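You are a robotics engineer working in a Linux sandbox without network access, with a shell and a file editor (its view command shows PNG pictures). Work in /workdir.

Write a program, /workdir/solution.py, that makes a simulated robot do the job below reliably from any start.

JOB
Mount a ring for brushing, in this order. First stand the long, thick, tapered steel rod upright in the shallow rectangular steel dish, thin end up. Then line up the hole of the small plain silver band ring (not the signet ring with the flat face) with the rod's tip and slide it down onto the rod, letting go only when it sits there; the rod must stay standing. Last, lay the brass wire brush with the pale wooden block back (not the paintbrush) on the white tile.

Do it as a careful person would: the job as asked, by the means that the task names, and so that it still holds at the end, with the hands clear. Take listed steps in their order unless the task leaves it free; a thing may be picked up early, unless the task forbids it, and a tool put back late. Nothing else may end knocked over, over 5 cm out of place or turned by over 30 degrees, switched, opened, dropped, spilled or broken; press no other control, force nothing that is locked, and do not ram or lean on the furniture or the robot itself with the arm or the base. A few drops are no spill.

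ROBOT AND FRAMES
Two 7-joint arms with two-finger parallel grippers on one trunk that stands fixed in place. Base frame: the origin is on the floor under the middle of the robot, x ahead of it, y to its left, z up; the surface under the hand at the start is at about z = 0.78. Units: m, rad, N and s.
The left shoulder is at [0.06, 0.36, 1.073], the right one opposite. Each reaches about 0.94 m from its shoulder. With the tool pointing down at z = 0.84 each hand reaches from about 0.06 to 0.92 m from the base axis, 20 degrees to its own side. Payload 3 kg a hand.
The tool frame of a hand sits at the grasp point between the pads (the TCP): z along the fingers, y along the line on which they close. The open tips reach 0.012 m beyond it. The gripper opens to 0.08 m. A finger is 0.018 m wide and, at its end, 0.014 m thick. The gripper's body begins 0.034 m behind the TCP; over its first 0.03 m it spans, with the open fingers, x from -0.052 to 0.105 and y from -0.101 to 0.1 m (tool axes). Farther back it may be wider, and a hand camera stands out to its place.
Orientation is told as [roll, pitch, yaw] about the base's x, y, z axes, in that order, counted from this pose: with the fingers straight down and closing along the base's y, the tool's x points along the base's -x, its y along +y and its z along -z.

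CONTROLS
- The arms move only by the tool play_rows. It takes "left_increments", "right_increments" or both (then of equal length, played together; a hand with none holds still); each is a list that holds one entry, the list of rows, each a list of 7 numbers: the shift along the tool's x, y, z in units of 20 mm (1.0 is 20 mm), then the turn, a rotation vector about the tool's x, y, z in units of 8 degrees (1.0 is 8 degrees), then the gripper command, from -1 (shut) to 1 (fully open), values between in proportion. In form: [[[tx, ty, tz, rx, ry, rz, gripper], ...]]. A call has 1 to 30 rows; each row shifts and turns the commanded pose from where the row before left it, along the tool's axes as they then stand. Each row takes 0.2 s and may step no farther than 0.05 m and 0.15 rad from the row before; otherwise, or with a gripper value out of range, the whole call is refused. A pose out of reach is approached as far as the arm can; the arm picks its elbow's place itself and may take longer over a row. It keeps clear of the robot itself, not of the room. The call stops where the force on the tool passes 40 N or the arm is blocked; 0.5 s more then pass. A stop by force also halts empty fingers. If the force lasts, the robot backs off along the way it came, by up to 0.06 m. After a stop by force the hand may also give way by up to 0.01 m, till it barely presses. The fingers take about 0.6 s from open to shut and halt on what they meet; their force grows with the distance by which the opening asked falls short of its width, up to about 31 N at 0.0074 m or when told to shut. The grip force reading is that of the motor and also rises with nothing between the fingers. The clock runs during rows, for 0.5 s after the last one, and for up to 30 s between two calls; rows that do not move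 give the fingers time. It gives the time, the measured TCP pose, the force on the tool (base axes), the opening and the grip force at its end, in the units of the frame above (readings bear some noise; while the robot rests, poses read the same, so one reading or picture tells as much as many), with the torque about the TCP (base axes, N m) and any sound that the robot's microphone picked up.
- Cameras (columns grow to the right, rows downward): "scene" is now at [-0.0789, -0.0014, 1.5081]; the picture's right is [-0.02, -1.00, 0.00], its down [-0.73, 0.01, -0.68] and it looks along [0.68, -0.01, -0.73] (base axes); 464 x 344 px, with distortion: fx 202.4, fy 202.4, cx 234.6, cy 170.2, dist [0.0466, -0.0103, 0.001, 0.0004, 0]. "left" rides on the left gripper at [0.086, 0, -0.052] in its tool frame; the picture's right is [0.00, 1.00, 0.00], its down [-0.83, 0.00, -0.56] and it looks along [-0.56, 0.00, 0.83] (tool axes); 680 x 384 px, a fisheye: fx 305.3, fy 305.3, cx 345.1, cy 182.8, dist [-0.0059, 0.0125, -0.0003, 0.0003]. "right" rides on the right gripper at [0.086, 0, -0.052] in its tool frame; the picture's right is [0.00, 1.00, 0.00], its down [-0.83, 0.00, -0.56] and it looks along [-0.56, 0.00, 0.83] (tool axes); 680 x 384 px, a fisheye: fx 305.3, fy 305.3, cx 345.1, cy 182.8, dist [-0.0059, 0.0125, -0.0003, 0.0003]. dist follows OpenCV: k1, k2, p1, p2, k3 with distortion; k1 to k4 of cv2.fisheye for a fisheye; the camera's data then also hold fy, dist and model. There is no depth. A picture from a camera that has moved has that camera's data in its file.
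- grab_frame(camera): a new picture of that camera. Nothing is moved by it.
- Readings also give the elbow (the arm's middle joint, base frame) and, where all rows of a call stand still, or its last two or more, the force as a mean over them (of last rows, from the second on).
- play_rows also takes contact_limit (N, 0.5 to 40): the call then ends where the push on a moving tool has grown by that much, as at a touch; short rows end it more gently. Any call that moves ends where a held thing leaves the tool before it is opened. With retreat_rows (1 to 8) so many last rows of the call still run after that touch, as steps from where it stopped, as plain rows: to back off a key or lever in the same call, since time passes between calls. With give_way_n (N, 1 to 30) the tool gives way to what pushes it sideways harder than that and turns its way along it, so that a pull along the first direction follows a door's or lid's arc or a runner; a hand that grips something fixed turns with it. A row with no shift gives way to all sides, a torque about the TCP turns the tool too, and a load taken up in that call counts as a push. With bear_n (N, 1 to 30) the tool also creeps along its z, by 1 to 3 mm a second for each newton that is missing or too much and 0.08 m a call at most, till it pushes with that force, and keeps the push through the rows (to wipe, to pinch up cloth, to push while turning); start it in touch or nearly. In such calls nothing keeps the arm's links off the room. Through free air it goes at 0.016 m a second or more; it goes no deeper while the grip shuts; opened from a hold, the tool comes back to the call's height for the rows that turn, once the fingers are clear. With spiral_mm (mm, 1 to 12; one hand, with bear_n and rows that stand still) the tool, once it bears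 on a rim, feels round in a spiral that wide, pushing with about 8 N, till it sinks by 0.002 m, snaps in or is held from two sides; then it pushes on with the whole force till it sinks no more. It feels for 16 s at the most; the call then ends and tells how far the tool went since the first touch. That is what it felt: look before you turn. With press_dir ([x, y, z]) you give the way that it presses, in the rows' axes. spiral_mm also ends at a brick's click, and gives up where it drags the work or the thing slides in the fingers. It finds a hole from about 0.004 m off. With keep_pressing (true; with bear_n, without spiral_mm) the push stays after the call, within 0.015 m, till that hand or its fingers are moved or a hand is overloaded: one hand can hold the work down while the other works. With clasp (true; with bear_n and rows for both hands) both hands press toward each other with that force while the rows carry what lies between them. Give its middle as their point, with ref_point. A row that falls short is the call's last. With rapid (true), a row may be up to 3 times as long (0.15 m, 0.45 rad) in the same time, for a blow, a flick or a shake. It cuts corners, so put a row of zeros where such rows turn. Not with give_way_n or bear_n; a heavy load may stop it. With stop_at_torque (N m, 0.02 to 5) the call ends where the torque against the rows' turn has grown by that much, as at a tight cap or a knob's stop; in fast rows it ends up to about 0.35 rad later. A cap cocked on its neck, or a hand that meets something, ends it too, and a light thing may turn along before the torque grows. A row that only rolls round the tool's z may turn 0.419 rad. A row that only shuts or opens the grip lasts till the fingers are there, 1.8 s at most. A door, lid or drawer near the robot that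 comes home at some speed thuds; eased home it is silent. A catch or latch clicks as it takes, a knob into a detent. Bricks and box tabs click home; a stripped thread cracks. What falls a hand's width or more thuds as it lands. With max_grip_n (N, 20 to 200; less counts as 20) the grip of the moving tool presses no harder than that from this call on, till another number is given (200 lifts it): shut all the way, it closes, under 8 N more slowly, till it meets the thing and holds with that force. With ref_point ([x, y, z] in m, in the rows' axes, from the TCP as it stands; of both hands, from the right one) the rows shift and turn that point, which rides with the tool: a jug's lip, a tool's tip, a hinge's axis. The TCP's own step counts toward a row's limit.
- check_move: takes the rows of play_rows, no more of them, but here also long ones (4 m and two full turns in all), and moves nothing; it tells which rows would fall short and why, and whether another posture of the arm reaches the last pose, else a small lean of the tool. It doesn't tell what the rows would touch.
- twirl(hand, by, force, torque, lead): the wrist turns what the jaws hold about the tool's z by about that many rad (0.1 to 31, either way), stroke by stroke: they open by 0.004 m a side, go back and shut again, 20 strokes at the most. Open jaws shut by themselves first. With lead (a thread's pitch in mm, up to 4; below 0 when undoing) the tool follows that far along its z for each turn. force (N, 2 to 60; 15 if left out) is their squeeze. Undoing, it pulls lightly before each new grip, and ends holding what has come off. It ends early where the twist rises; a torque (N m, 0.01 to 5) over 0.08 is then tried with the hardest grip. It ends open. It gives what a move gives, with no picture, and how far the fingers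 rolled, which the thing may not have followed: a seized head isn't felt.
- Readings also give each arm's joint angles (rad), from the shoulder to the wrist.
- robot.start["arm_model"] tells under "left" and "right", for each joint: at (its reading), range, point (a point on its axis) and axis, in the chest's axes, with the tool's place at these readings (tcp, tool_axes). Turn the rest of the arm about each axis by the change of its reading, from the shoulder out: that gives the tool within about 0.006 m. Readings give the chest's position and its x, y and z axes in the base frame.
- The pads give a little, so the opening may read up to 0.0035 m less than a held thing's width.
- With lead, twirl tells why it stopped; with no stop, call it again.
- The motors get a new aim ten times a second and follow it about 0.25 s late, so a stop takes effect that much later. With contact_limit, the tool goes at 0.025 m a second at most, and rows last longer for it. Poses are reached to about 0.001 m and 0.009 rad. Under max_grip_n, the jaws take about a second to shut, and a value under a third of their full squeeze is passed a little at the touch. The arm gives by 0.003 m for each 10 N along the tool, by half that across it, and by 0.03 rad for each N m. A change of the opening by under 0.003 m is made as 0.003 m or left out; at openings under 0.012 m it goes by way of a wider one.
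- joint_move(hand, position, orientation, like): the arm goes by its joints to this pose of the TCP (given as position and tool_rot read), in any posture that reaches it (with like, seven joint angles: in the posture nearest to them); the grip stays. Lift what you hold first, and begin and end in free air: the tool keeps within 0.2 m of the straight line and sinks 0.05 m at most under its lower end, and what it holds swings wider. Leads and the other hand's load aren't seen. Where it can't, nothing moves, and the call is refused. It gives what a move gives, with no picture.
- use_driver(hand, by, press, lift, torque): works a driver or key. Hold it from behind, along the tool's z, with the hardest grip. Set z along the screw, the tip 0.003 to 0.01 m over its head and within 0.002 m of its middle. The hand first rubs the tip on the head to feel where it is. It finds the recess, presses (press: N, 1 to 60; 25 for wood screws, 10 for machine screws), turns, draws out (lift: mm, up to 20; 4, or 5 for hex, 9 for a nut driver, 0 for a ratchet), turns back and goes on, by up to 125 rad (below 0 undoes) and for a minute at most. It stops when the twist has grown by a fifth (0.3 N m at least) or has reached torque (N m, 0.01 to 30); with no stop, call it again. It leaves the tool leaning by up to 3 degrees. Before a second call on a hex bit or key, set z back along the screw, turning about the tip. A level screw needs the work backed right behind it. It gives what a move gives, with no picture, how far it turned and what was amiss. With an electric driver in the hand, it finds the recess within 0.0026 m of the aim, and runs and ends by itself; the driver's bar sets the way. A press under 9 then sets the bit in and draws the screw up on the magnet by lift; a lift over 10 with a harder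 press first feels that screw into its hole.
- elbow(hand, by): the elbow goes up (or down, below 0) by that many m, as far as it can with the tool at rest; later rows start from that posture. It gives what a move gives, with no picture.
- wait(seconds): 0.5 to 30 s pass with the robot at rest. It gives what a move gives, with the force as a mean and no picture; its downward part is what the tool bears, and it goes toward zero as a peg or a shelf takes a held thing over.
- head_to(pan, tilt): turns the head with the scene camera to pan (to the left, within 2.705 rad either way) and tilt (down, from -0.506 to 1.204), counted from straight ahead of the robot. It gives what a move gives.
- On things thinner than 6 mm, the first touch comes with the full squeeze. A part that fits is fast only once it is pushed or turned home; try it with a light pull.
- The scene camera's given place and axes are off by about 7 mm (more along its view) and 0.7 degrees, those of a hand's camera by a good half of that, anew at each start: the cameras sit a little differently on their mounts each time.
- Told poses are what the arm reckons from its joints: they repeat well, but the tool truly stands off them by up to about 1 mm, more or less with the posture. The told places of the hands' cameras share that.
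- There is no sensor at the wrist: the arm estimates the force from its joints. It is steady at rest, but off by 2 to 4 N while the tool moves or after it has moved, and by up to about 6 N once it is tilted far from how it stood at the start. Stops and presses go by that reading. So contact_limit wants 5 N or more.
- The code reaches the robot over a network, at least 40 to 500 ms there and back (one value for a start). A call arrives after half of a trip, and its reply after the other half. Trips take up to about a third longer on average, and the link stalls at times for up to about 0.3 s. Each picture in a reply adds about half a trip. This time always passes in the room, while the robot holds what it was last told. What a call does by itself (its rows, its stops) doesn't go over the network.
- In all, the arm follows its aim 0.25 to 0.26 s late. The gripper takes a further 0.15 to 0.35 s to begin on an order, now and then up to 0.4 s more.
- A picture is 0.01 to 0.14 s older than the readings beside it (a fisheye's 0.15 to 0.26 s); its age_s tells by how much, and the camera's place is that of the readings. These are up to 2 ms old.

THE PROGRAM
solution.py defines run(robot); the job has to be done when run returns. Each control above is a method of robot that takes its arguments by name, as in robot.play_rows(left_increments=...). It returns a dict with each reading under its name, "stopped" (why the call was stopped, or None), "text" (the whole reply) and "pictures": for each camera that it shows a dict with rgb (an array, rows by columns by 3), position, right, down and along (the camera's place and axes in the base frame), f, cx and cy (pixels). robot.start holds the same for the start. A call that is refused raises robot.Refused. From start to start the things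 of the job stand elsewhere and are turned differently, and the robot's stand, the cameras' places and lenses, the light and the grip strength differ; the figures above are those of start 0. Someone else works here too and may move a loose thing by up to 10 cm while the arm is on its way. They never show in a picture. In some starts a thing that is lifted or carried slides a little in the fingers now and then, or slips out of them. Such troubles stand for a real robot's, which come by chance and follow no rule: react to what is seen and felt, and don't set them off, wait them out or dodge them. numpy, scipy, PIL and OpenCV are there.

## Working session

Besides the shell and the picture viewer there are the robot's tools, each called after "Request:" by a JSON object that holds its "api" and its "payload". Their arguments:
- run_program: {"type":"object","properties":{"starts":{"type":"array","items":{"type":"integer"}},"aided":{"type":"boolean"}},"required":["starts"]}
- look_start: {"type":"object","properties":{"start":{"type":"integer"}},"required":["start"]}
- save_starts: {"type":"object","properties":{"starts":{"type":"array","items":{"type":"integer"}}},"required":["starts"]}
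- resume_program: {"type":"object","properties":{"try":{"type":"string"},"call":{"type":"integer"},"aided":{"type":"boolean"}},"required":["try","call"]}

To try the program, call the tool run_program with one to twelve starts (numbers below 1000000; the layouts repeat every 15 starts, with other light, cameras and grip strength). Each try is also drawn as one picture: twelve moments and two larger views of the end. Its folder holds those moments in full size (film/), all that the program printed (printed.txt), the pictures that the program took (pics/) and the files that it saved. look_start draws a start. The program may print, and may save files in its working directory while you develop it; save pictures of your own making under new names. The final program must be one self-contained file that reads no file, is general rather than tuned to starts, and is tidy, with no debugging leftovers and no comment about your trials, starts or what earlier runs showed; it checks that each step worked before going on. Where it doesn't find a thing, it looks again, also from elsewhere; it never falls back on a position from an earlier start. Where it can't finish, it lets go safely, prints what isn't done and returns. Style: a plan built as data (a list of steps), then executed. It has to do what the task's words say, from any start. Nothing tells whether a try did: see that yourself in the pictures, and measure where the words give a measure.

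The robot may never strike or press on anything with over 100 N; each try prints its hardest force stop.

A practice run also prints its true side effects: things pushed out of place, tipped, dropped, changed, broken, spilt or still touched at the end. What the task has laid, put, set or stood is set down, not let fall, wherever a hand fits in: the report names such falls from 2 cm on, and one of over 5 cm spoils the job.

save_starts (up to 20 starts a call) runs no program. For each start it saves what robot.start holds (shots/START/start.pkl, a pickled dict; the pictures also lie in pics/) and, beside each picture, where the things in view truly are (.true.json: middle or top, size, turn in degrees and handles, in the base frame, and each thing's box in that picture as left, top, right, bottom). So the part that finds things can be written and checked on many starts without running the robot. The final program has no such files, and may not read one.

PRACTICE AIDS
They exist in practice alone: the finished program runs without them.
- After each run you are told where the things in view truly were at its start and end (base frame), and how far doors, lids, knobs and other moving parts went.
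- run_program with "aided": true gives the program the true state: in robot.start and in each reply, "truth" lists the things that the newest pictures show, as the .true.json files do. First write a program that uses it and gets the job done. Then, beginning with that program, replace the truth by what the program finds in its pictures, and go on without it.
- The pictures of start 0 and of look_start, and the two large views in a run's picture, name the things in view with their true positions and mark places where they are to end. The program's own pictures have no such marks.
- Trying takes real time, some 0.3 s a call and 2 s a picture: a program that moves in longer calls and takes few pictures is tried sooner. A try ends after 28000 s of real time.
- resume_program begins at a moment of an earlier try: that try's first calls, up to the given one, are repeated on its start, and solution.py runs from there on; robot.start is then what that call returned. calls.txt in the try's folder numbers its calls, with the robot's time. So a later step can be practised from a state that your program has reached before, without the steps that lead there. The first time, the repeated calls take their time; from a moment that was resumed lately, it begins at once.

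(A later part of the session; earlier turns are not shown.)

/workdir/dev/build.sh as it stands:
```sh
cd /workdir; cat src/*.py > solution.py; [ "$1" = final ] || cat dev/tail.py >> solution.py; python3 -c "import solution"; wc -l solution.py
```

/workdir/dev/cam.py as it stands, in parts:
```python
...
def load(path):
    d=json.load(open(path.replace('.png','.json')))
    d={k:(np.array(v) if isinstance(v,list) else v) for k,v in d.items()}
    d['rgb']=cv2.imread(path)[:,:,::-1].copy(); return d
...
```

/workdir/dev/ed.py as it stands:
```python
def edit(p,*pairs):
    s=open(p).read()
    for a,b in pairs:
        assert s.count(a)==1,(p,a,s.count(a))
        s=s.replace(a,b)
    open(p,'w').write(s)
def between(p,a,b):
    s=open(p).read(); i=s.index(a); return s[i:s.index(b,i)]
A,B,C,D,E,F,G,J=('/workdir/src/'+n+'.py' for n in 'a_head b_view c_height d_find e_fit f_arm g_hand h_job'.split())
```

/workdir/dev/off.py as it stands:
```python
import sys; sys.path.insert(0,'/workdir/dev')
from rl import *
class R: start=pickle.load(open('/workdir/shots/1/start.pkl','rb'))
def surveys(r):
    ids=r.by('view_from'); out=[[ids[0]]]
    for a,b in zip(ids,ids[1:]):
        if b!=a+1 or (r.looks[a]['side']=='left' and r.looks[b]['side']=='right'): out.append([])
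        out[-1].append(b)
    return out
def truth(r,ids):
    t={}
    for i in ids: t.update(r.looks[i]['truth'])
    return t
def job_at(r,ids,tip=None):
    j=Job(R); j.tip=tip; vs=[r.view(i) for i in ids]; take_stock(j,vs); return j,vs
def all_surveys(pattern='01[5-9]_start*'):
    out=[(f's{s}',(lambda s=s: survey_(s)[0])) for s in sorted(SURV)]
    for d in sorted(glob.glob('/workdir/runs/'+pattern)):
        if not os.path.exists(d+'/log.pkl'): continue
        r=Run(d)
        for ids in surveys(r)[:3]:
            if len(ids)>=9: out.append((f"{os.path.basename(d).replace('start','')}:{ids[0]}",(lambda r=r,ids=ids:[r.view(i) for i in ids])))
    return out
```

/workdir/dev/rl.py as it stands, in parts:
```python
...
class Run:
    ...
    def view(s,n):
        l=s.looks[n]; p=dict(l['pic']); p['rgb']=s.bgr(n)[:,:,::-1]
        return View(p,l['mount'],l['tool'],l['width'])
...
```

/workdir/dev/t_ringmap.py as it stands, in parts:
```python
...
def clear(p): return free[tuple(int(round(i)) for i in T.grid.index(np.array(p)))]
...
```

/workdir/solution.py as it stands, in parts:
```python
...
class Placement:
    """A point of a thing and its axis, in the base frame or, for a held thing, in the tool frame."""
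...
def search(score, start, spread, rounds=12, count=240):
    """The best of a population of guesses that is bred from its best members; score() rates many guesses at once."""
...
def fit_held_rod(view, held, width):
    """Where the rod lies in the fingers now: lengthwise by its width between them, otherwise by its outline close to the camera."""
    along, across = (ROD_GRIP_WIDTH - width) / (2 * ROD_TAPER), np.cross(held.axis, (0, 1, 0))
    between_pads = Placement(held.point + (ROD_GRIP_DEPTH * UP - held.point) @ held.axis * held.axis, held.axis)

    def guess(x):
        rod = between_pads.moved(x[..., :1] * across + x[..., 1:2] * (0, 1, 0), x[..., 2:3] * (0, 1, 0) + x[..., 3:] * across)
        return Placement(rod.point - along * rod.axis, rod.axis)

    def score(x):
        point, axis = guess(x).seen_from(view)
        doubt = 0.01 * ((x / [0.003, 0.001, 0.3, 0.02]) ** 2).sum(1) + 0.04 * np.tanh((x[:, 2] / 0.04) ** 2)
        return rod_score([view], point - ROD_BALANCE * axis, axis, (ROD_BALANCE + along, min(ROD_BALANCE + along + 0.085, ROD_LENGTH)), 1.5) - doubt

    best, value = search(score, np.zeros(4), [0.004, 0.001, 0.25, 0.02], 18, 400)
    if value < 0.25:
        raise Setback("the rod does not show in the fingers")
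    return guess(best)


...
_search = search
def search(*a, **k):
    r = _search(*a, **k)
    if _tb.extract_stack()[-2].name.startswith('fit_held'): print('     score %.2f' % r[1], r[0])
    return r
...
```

View /tmp/o.png

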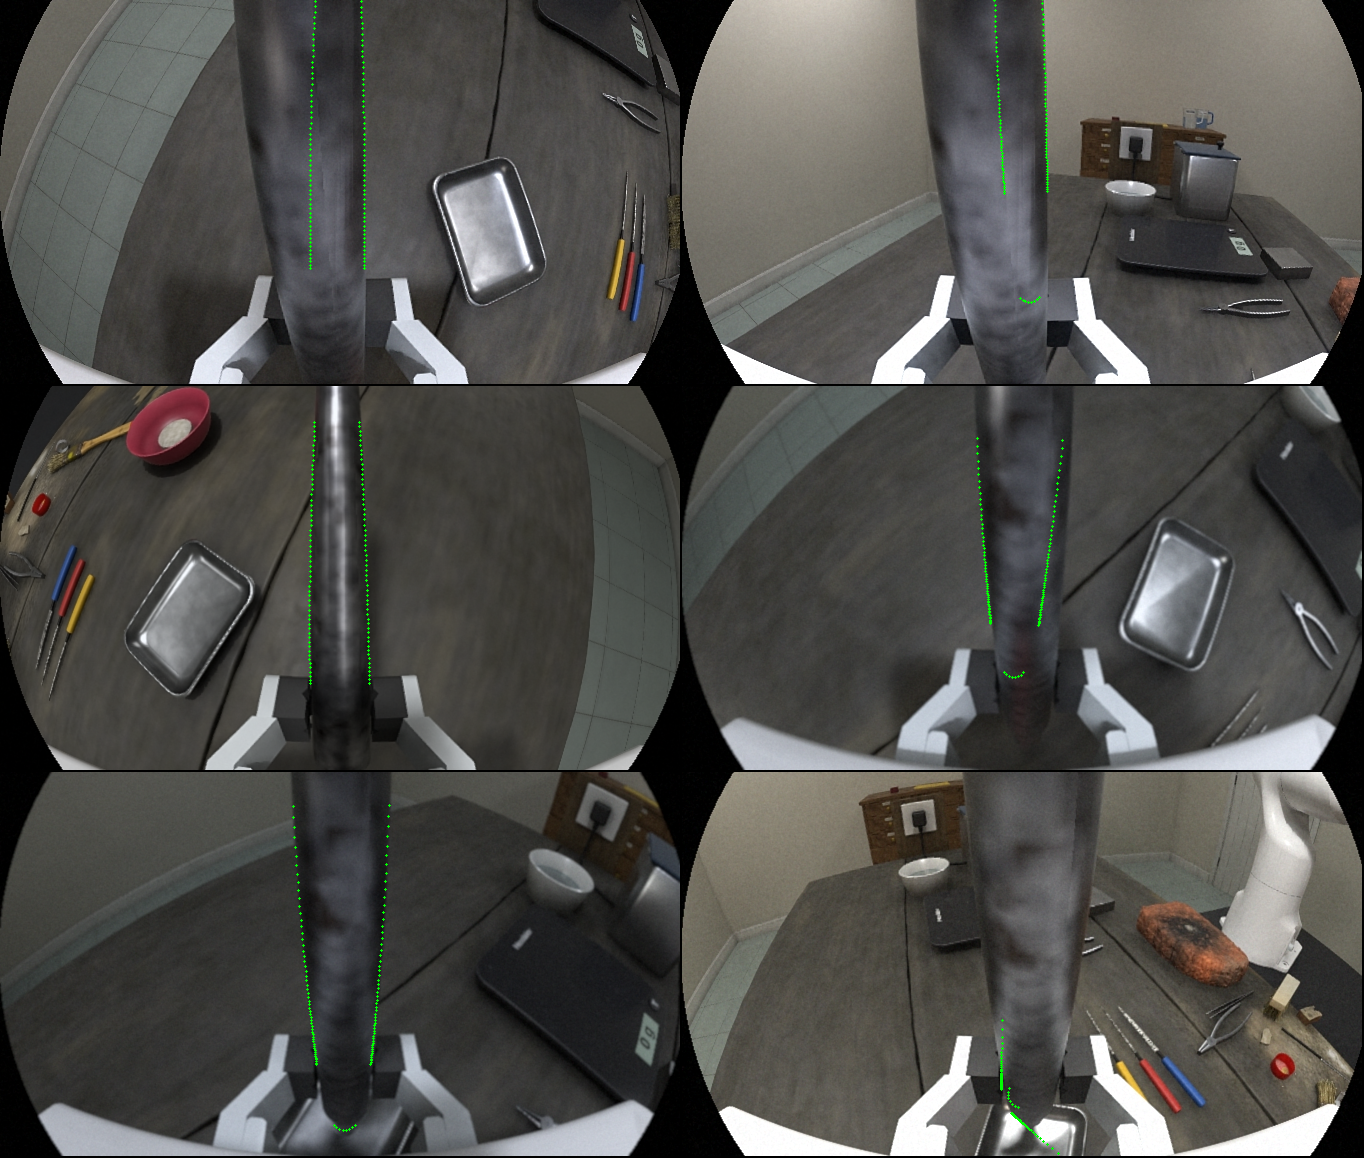

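```bash
cd /workdir; cut -c1-210 runs/022_start58/log.txt | sed -n 22,100p; cat dev/scen_rod.py dev/scen_mix.py | head -70
```

```text
   find_standing_rod  -> [ 0.5914 -0.1359  0.9999] 4.0s
   ring_on_rod  -> 0.028 0.0s
   locate ring -> Found([0.377 0.162 0.792] yaw-17.4 s1.02) 2.2s
   locate tile -> Found([0.2994 0.1473 0.786 ] yaw4.7 s1.01) 4.1s
   go Route(right m-0.92 dNone az70 q[-0.02  0.32 -0.13  2.44  1.71  1.37  0.39]) clock 259.4
   go Route(right m-0.67 d5.76 az150 q[ 0.09  0.84  0.26  1.48 -0.09  0.96 -2.28]) clock 300.4
    jm 215 [ 0.6206 -0.1403  0.899 ] 2.5s
    jm 216 [ 0.6523 -0.1398  0.8873] 1.7s
    jm 217 [ 0.684  -0.1394  0.8756] 1.9s
    jm 218 [ 0.7157 -0.139   0.8639] 1.7s
Dropped rim [ 0.6462 -0.2375  0.9195] ([0.681, -0.309, 0.802], 80, 114.0) ([0.657, -0.205, 0.789], 0, -53.0)
Could not stand the rod in the dish: practice drop
   locate dish -> Found([ 0.6568 -0.2055  0.798 ] yaw126.8 s1.01) 3.7s
   fit_standing_rod  -> ([ 0.6112 -0.2051  1.0041], 0.185) 3.4s
   find_standing_rod  -> None 4.0s
   fit_lying_rod  -> (Placement([ 657.7461 -286.525   789.8174] [-0.4729  0.8803 -0.0375]), 0.386) 1.0s
   fit_lying_rod  -> (Placement([ 660.859  -278.504   789.8174] [ 0.4474 -0.8935 -0.0375]), 0.402) 1.0s
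   fit_lying_rod  -> (Placement([ 700.9725 -359.1275  789.8174] [-0.4583  0.888  -0.0375]), 0.288) 1.0s
   fit_lying_rod  -> (Placement([ 700.1078 -360.8485  789.8174] [ 0.3999 -0.9158 -0.0375]), 0.290) 1.0s
   find_lying_rod  -> Placement([ 660.859  -278.504   789.8174] [ 0.4474 -0.8935 -0.0375]) 10.4s
   locate ring -> Found([0.3771 0.1621 0.792 ] yaw-3.1 s1.04) 2.1s
   locate tile -> Found([0.2992 0.1476 0.786 ] yaw4.2 s1.03) 4.3s
   go Route(right m-1.68 d[0.2  0.02] az117 q[-0.04  0.42  0.11  1.9   0.17  0.91 -2.08]) clock 421.7
  look 56 call 325 take_lying_rod [ 0.6699 -0.2954  0.9149] w 0.0798 {'rod': ([0.681, -0.309, 0.802], 80, 114.0)}
  look 57 call 329 take_lying_rod [ 0.6693 -0.2955  0.8293] w 0.0338 {'rod': ([0.681, -0.309, 0.802], 80, 114.0)}
   fit_lying_rod  -> (Placement([ 664.7392 -276.561   789.8174] [ 0.4059 -0.9132 -0.0375]), 0.376) 0.3s
   go Route(right m-0.60 d5.06 az110 q[ 0.15  0.92  0.08  1.31  0.12  0.93 -1.79]) clock 475.5
    jm 335 [ 0.7253 -0.2405  0.834 ] 1.1s
    jm 336 [ 0.7778 -0.187   0.834 ] 1.5s
  look 58 call 341 stand_rod [ 0.7569 -0.1288  0.9212] w 0.0186 {'rod': ([0.758, -0.13, 0.94], 83, 111.0)}
   locate dish -> Found([ 0.657  -0.2052  0.798 ] yaw126.9 s1.12) 0.6s
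     score 0.34 [ 0.0021  0.0014 -0.4866  0.0165]
   fit_held_rod  -> Placement([-13.5096   1.296    2.4932] [0.9475 0.0128 0.3194]) 0.7s
  STOP call 343 play_rows stopped in row 9 (right hand): the arm was blocked (forearm on something outside); the com [([0.6573, -0.198, 0.9244], [-0.5, 5.0, -0.1], 0.0182)]
  look 59 call 345 stand_rod [ 0.6575 -0.198   0.9244] w 0.0182 {'rod': ([0.653, -0.184, 0.935], 93, -73.0)}
     score 0.33 [ 0.0029  0.0012 -0.4357  0.016 ]
   fit_held_rod  -> Placement([-18.7458   1.0142   2.4878] [0.9626 0.0124 0.2707]) 0.6s
  STOP call 348 play_rows stopped in row 19 (right hand): the arm was blocked (forearm on something outside); the co [([0.6571, -0.1974, 0.9137], [-1.1, 4.9, 0.5], 0.0182)]
  look 60 call 350 stand_rod [ 0.6572 -0.1974  0.9138] w 0.0182 {'rod': ([0.653, -0.184, 0.925], 92, -73.0)}
     score 0.33 [ 0.0022  0.0013 -0.4488  0.0159]
   fit_held_rod  -> Placement([-18.781    1.1446   1.5703] [0.9589 0.0123 0.2834]) 1.0s
  STOP call 353 play_rows stopped in row 8 (right hand): the arm was blocked (forearm on something outside); the com [([0.6304, -0.1141, 0.9206], [-1.0, 4.4, 1.6], 0.0703)]
  SETBACK call 353 right stopped in row 8 (right hand): the arm was blocked (forearm on something outside); the commanded pose is now the measured one aim [ 0.6263 -0.1128  0.9137] pose [ 0.6304 -0.1141  0.9206
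Could not stand the rod in the dish: stopped in row 8 (right hand): the arm was blocked (forearm on something outside); the commanded pose is now the measured one
  STOP call 354 play_rows stopped in row 2 (right hand): the arm was blocked (forearm on something outside); the com [([0.626, -0.0961, 0.9218], [1.3, 5.2, 2.3], 0.0703)]
  SETBACK call 354 right stopped in row 2 (right hand): the arm was blocked (forearm on something outside); the commanded pose is now the measured one aim [ 0.6173 -0.0778  0.9101] pose [ 0.626  -0.0961  0.9218
   locate dish -> Found([ 0.6256 -0.2314  0.798 ] yaw139.5 s1.10) 2.9s
   fit_standing_rod  -> ([ 0.6566 -0.2133  1.0044], 0.196) 3.2s
   find_standing_rod  -> None 3.7s
   fit_lying_rod  -> (Placement([877.7066 -57.5752 789.8174] [-0.716   0.6971 -0.0375]), 0.601) 0.9s
   fit_lying_rod  -> (Placement([876.1479 -42.6131 789.8174] [ 0.7529 -0.6571 -0.0375]), 0.429) 0.9s
   fit_lying_rod  -> (Placement([ 654.8923 -299.6588  789.8174] [-0.7792  0.6256 -0.0375]), 0.318) 0.9s
   fit_lying_rod  -> (Placement([ 647.8292 -288.9382  789.8174] [ 0.7548 -0.6549 -0.0375]), 0.242) 1.0s
   find_lying_rod  -> Placement([877.7066 -57.5752 789.8174] [-0.716   0.6971 -0.0375]) 9.1s
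   locate ring -> Found([0.377  0.1619 0.792 ] yaw-1.7 s1.00) 1.9s
   locate tile -> Found([0.2992 0.1473 0.786 ] yaw4.2 s1.02) 4.0s
   go failed: the place is out of reach or too cramped
Could not stand the rod in the dish: the place is out of reach or too cramped
   locate dish -> Found([ 0.6254 -0.2313  0.798 ] yaw139.5 s1.08) 3.4s
   fit_standing_rod  -> ([0.6753 0.137  1.0004], 0.138) 3.1s
   find_standing_rod  -> None 3.7s
   fit_lying_rod  -> (Placement([882.2496 -53.3535 789.8174] [-0.725   0.6878 -0.0375]), 0.578) 1.6s
   fit_lying_rod  -> (Placement([876.0792 -46.6085 789.8174] [ 0.75   -0.6603 -0.0375]), 0.453) 0.9s
   fit_lying_rod  -> (Placement([ 653.1238 -302.5554  789.8174] [-0.754   0.6558 -0.0375]), 0.298) 1.0s
   fit_lying_rod  -> (Placement([ 646.3523 -288.4617  789.8174] [ 0.7395 -0.6721 -0.0375]), 0.244) 1.0s
   find_lying_rod  -> Placement([882.2496 -53.3535 789.8174] [-0.725   0.6878 -0.0375]) 13.7s
   locate ring -> Found([0.3771 0.1621 0.792 ] yaw10.1 s1.04) 1.9s
   locate tile -> Found([0.2992 0.1474 0.786 ] yaw4.3 s1.02) 3.8s
   go failed: the place is out of reach or too cramped
Could not stand the rod in the dish: the place is out of reach or too cramped
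   locate dish -> Found([ 0.6255 -0.2314  0.798 ] yaw139.6 s1.11) 3.0s
   fit_standing_rod  -> ([0.511  0.147  1.0062], 0.094) 3.0s
   find_standing_rod  -> None 3.6s
   fit_lying_rod  -> (Placement([880.9092 -53.9381 789.8174] [-0.7346  0.6774 -0.0375]), 0.532) 0.9s
   fit_lying_rod  -> (Placement([870.1355 -52.1723 789.8174] [ 0.7522 -0.6579 -0.0375]), 0.508) 0.9s
   fit_lying_rod  -> (Placement([ 655.2996 -298.4069  789.8174] [-0.7845  0.619  -0.0375]), 0.266) 0.9s
   fit_lying_rod  -> (Placement([ 643.9392 -287.5309  789.8174] [ 0.757  -0.6523 -0.0375]), 0.228) 0.8s
   find_lying_rod  -> Placement([880.9092 -53.9381 789.8174] [-0.7346  0.6774 -0.0375]) 8.2s
   locate ring -> Found([0.3771 0.1622 0.792 ] yaw7.2 s1.02) 2.0s

# ----- practice scenario: let the rod fall on purpose -----
_drops = [0]
_rng = np.random.default_rng()
_kinds = [[0, 2, 1], [3, 0, 2], [2, 3, 0], [1, 0, 3]][_rng.integers(4)]
def _truth(hand, name):
    for side in ('scene', hand.side):
        for t in hand.robot.grab_frame(camera=side).get('truth') or []:
            if t['name'] == name: return t['centre'], t.get('tilt'), t['yaw']
def _let_go(hand, offset, n, held_rows):
    step = offset @ hand.aim[1] / 0.02 / n
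    rows = [[*map(float, step), 0, 0, 0, -1 if i < held_rows else 1] for i in range(n)]
    hand.note(hand.robot.play_rows(**{hand.side + '_increments': [rows]})); hand.aim = hand.pose; hand.opening = 0.08; hand.load = None
_stand = stand_rod
def stand_rod(job):
    _drops[0] += 1
    if _drops[0] > 3: return _stand(job)
    kind, hand = _kinds[_drops[0] - 1], job.route.hand
    route = job.go(best_route(hand, rod_routes(job, job.held), job.terrain, 0.07))
    toward = (job.dish.place - hand.pose[0]) * (1, 1, 0)
    if kind == 0: _let_go(hand, 0.06 * unit(toward), 3, 1)
    else:
        for pose in route.poses[1:2 if kind == 1 else 4]: hand.move(*pose)
        if kind == 1: _let_go(hand, 0.01 * UP, 3, 0)
        else:
            n = 8
            _let_go(hand, route.poses[4][0] - hand.aim[0], n, 4 if kind == 2 else 7)
        hand.shift(-0.08 * heading(route.detail) + 0.05 * UP)
    hand.robot.wait(seconds=3)
    print('Dropped', kind, hand.pose[0], _truth(hand, 'ring mandrel'), _truth(hand, 'steel dish'))
    raise Setback('practice drop')
PLAN[2].actions = (take_rod, stand_rod)
del PLAN[3:5]
BRUSHES = BRUSHES_ON_TILE = []
MOST_SETBACKS = 6

# ----- practice scenario: let things fall on purpose -----
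_drops = [0, 0]
_rng = np.random.default_rng()
def _truth(hand, name):
    for side in ('scene', hand.side):
        for t in hand.robot.grab_frame(camera=side).get('truth') or []:
            if t['name'] == name: return t['centre'], t.get('tilt'), t['yaw']
def _let_go(hand, offset, n, held_rows, opening=0.08):
    step = offset @ hand.aim[1] / 0.02 / n
    rows = [[*map(float, step), 0, 0, 0, -1 if i < held_rows else opening / 0.04 - 1] for i in range(n)]
    hand.note(hand.robot.play_rows(**{hand.side + '_increments': [rows]})); hand.aim = hand.pose; hand.opening = opening; hand.load = None
_stand = stand_rod
def stand_rod(job):
    _drops[0] += 1
    if _drops[0] > len(ROD_DROPS): return _stand(job)
    kind, hand = ROD_DROPS[_drops[0] - 1], job.route.hand
    route = job.go(best_route(hand, rod_routes(job, job.held), job.terrain, 0.07))
    for pose in route.poses[1:3]: hand.move(*pose)
    beside = route.poses[3][0] + 0.12 * unit((route.poses[2][0] - route.poses[3][0]) * (1, 1, 0))
    hand.move(beside, route.poses[3][1])
    if kind == 'stand': hand.shift(-0.025 * UP); _let_go(hand, 0 * UP, 4, 0)
    else: _let_go(hand, route.poses[3][0] - hand.aim[0], 6, 3)
    hand.robot.wait(seconds=3)
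    print('Dropped', kind, hand.pose[0], _truth(hand, 'ring mandrel'), _truth(hand, 'steel dish'))
    raise Setback('practice drop')
_mount = mount_ring
def mount_ring(job):
    _drops[1] += 1
    if _drops[1] > RING_DROPS: return _mount(job)
    hand = job.route.hand
    route = best_route(hand, ring_routes(job, job.held), job.terrain, 0.05)
    start, stops = hand.path_to(route.posture, job.obstacles)
    k = _rng.integers(max(1, len(stops) - 1) // (1 + (_drops[1] < RING_DROPS)) + 0) if len(stops) > 2 else 0
    hand.path_to = lambda *a: (start, stops[:k + 1])
```

```bash
cd /workdir; cut -c1-210 runs/018_start47/log.txt | sed -n 12,40p; dev/py - <<'EOF'
import pickle
res=pickle.load(open('/tmp/held.pkl','rb'))
for d,n,fits,t in res:
    if max(f[1] for f in fits)<0.64 or '018_start47' in d or '022_start58' in d: print(d,n,t,' | '.join('%.2f %.1f %.1f %.3f'%(f[1],f[0][0]*1e3,f[0][1]*1e3,f[0][2]) for f in fits))
EOF
```

```text
   go Route(left m-0.25 d0.1 az4 q[ 0.39  0.39  0.1   1.99 -0.15  0.68  0.66]) clock 110.8
  look 18 call 93 take_rod [0.6169 0.072  0.9142] w 0.0801 {'rod': ([0.613, 0.072, 0.79], 2, 4.0)}
  look 19 call 97 take_rod [0.6167 0.0722 0.8303] w 0.05 {'rod': ([0.613, 0.072, 0.79], 2, 4.0)}
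   fit_lying_rod  -> Found([0.6172 0.0729 0.7898] yaw184.4 s0.49) 0.5s
   go Route(left m-0.43 d4.36 az-110 q[0.55 0.35 0.06 1.97 1.04 0.91 1.11]) clock 162.2
  look 20 call 107 stand_rod [ 0.5251 -0.0756  0.9688] w 0.019 {'rod': ([0.525, -0.076, 0.963], 64, 71.0)}
   locate dish -> Found([ 0.6028 -0.1839  0.798 ] yaw58.1 s1.21) 0.2s
  look 21 call 110 stand_rod [ 0.6047 -0.1792  0.9441] w 0.019 {'rod': ([0.603, -0.183, 0.939], 105, -111.0)}
     score 0.54 [-0.0034  0.0009  0.2418 -0.0062]
   fit_held_rod  -> Held([-9.2466  1.1849  4.1512] [ 0.9546 -0.0077 -0.2977]) 0.3s
  STOP call 112 play_rows stopped in row 23 (left hand): the force on the tool changed by as much as was asked; the  [([0.6049, -0.1826, 0.9001], [0.8, -1.3, -3.5], 0.019)]
  look 22 call 114 stand_rod [ 0.6049 -0.1828  0.9002] w 0.019 {'rod': ([0.604, -0.185, 0.894], 91, -104.0)}
     score 0.64 [-0.0029  0.0007  0.2497 -0.0012]
   fit_held_rod  -> Held([-9.1991  0.9249  4.6404] [ 0.9523 -0.0027 -0.3053]) 0.3s
  look 23 call 119 stand_rod [ 0.6353 -0.0988  0.9002] w 0.07 {'rod': ([0.603, -0.188, 0.894], 90, -37.0)}
  look 24 call 122 stand_rod [ 0.6463 -0.0699  0.9997] w 0.07 {'rod': ([0.603, -0.188, 0.894], 90, -37.0)}
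   locate dish -> Found([ 0.6036 -0.1843  0.798 ] yaw57.8 s1.14) 0.3s
   fit_standing_rod  -> ([ 0.6024 -0.1886  1.0033], 0.800) 0.4s
   go Route(right m1.98 d0.6 az-40 q[ 1.03  0.45 -0.1   2.   -0.75  0.88 -0.96]) clock 194.8
  look 25 call 134 take_ring [0.4709 0.0652 0.8468] w 0.0265 {'ring': ([0.472, 0.065, 0.786], 0, -5.0)}
   locate ring -> Found([0.4714 0.0641 0.792 ] yaw-17.8 s1.29) 0.0s
  look 26 call 137 take_ring [0.4713 0.0642 0.8166] w 0.0265 {'ring': ([0.472, 0.065, 0.786], 0, -5.0)}
   locate ring -> Found([0.472  0.0637 0.792 ] yaw9.4 s1.11) 0.0s
   go Route(right m-0.05 d5.41 az-50 q[ 0.63  0.17 -0.1   1.98 -0.7   1.   -1.35]) clock 228.8
  look 27 call 147 line_up_ring [ 0.6229 -0.1288  1.0501] w 0.0156 {'ring': ([0.623, -0.128, 1.04], 1, -13.0)}
  look 28 call 150 line_up_ring [ 0.5713 -0.1462  1.0498] w 0.0156 {'ring': ([0.571, -0.145, 1.039], 1, -13.0)}
  look 29 call 153 line_up_ring [ 0.5456 -0.1934  1.0499] w 0.0156 {'ring': ([0.545, -0.192, 1.039], 1, -13.0)}
   fit_standing_rod  -> ([ 0.6013 -0.1876  1.0041], 0.667) 0.5s
   fit_held_ring  -> Held([-7.7692  0.595   7.5061] [ 0.5672 -0.0017 -0.8236]) 1.1s
022_start56 58 150 0.53 8.1 1.3 -0.536 | 0.36 7.3 1.8 -0.017 | 0.44 1.0 -2.2 0.419 | 0.53 8.1 1.3 -0.536
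022_start56 80 94 0.55 -0.2 -0.9 -0.097 | 0.63 -3.6 0.3 -0.009 | 0.55 -0.2 -0.8 -0.098 | 0.55 -0.2 -0.9 -0.097
022_start57 59 90 0.63 3.1 0.2 0.004 | 0.63 3.1 0.2 0.004 | 0.63 3.1 0.2 0.004 | 0.63 3.1 0.2 0.004
022_start58 58 83 0.34 2.1 1.4 -0.487 | 0.35 5.5 1.6 -0.001 | 0.35 5.5 1.6 -0.001 | 0.34 2.2 1.4 -0.487
022_start58 59 93 0.33 2.9 1.2 -0.436 | 0.35 3.7 1.2 -0.008 | 0.33 2.9 1.2 -0.434 | 0.33 2.9 1.2 -0.435
022_start58 60 92 0.33 2.2 1.3 -0.449 | 0.39 1.7 1.3 0.007 | 0.32 3.7 1.4 -0.416 | 0.32 3.7 1.4 -0.416
024_start66 20 None 0.61 3.5 1.1 0.018 | 0.61 3.5 1.1 0.018 | 0.61 3.5 1.1 0.018 | 0.61 3.5 1.1 0.017
```

```bash
cd /workdir; dev/py - <<'EOF'
from ed import *
edit(E,('''    best, value = search(score, np.zeros(4), [0.004, 0.001, 0.25, 0.02], 18, 400)
    if value < 0.25:
''','''    fits = [search(score, np.array([0, 0, tilt, 0]), [0.005, 0.002, spread, 0.02], 18, 400)
            for tilt, spread in ((0.0, 0.02), (0.0, 0.15), (-0.35, 0.25), (0.35, 0.25))]
    best, value = max(fits, key=lambda fit: fit[1])
    if value < 0.4:
'''))
EOF
sh dev/build.sh; cat > dev/t_held.py <<'EOF'
from off import *
import solution as S
from multiprocessing import Pool
got=[]
def se(*a,**k):
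    r=S._search(*a,**k); got.append(r); return r
S.search=se
def one(d):
    r=Run(d); out=[]
    for name,a,res in r.calls:
        if name!='fit_held_rod' or a[1] is None or len(a)<3: continue
        try: v=r.view(a[0][1]); held=Placement(a[1][1]['point'],a[1][1]['axis'])
        except Exception as e: continue
        got.clear()
        try: S.fit_held_rod.__wrapped__(v,held,a[2])
        except Setback: pass
        out.append((os.path.basename(d),a[0][1],list(got)))
    return out
ds=[d for d in sorted(glob.glob('/workdir/runs/0[12]*')) if os.path.exists(d+'/log.pkl') and os.path.basename(d)>='016']
with Pool(2) as p: res=sum(p.map(one,ds),[])
for d,n,fits in res:
    vals=[f[1] for f in fits]; b=fits[int(np.argmax(vals))]
    if b[1]<0.6 or abs(b[0][2])>0.02 or b[1]-max(v for v,f in zip(vals,fits) if abs(f[0][2]-b[0][2])>0.05 or v==min(vals))<0.08 and np.ptp([f[0][2] for f in fits])>0.05:
        print(d,n,' | '.join('%.2f %.1f %.1f %.3f'%(f[1],f[0][0]*1e3,f[0][1]*1e3,f[0][2]) for f in fits))
print(len(res), np.percentile([max(f[1] for f in x[2]) for x in res],[0,5,50]))
EOF
time dev/py dev/t_held.py
```

```text
1528 solution.pymultiprocessing.pool.RemoteTraceback: 
"""
Traceback (most recent call last):
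  File "/workdir/dev/t_held.py", line 15, in one
    try: S.fit_held_rod.__wrapped__(v,held,a[2])
         ~~~~~~~~~~~~~~~~~~~~~~~~~~^^^^^^^^^^^^^
  File "/workdir/solution.py", line 623, in fit_held_rod
    raise Setback("the rod does not show in the fingers")
solution.Setback: the rod does not show in the fingers
"""

The above exception was the direct cause of the following exception:

Traceback (most recent call last):
  File "/workdir/dev/t_held.py", line 20, in <module>
    with Pool(2) as p: res=sum(p.map(one,ds),[])
                               ~~~~~^^^^^^^^
solution.Setback: the rod does not show in the fingers

real	0m41.570s
user	1m17.652s
sys	0m1.928s
```

```bash
cd /workdir; sed -i 's/except Setback: pass/except S.Setback: pass/' dev/t_held.py; time dev/py dev/t_held.py
```

```text
017_start42 21 0.56 2.5 1.5 -0.011 | 0.56 2.5 1.5 -0.010 | 0.56 2.5 1.5 -0.011 | 0.56 2.5 1.5 -0.011
018_start47 21 0.25 -1.8 1.2 0.018 | 0.35 -3.2 1.3 0.142 | 0.26 -2.3 1.1 0.021 | 0.51 -3.3 0.9 0.245
018_start47 22 0.27 3.5 -1.0 0.009 | 0.58 -3.5 1.0 0.245 | 0.27 3.4 -1.0 0.009 | 0.58 -3.5 1.0 0.245
019_start51 41 0.59 -0.1 1.4 -0.001 | 0.59 -0.1 1.4 -0.002 | 0.49 7.2 1.1 0.001 | 0.59 -0.1 1.4 -0.002
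022_start56 58 0.36 7.3 1.8 -0.017 | 0.44 1.0 -2.2 0.418 | 0.53 8.1 1.3 -0.535 | 0.44 0.9 -2.2 0.418
022_start56 80 0.63 -3.6 0.3 -0.009 | 0.55 -0.2 -0.9 -0.097 | 0.55 -0.2 -0.9 -0.098 | 0.60 -2.1 0.7 -0.006
022_start56 81 0.67 -4.8 0.3 -0.022 | 0.67 -4.8 0.3 -0.022 | 0.54 0.1 -0.7 -0.088 | 0.58 -2.1 1.0 -0.004
022_start58 58 0.35 5.5 1.6 -0.001 | 0.35 5.5 1.6 -0.001 | 0.34 2.1 1.4 -0.487 | 0.35 5.5 1.6 -0.001
022_start58 59 0.35 3.7 1.2 -0.008 | 0.35 3.7 1.2 -0.008 | 0.33 2.9 1.2 -0.435 | 0.36 3.7 1.2 -0.008
022_start58 60 0.39 1.7 1.3 0.007 | 0.33 3.9 1.5 0.026 | 0.32 3.7 1.4 -0.415 | 0.33 3.9 1.5 0.027
024_start65 20 0.68 -0.7 -0.4 0.063 | 0.68 -0.3 -0.4 0.071 | 0.50 3.5 -1.1 -0.007 | 0.68 -0.4 -0.4 0.070
024_start65 21 0.67 -4.4 -0.7 0.024 | 0.63 0.1 -0.9 0.091 | 0.53 3.6 0.2 0.016 | 0.63 0.2 -0.9 0.092
026_start83 22 0.72 1.2 2.0 -0.002 | 0.72 1.2 2.0 -0.003 | 0.69 -1.7 2.1 -0.056 | 0.72 1.2 2.0 -0.002
100 [0.3536 0.5546 0.7205]
real	0m46.094s
user	1m24.691s
sys	0m2.127s
```

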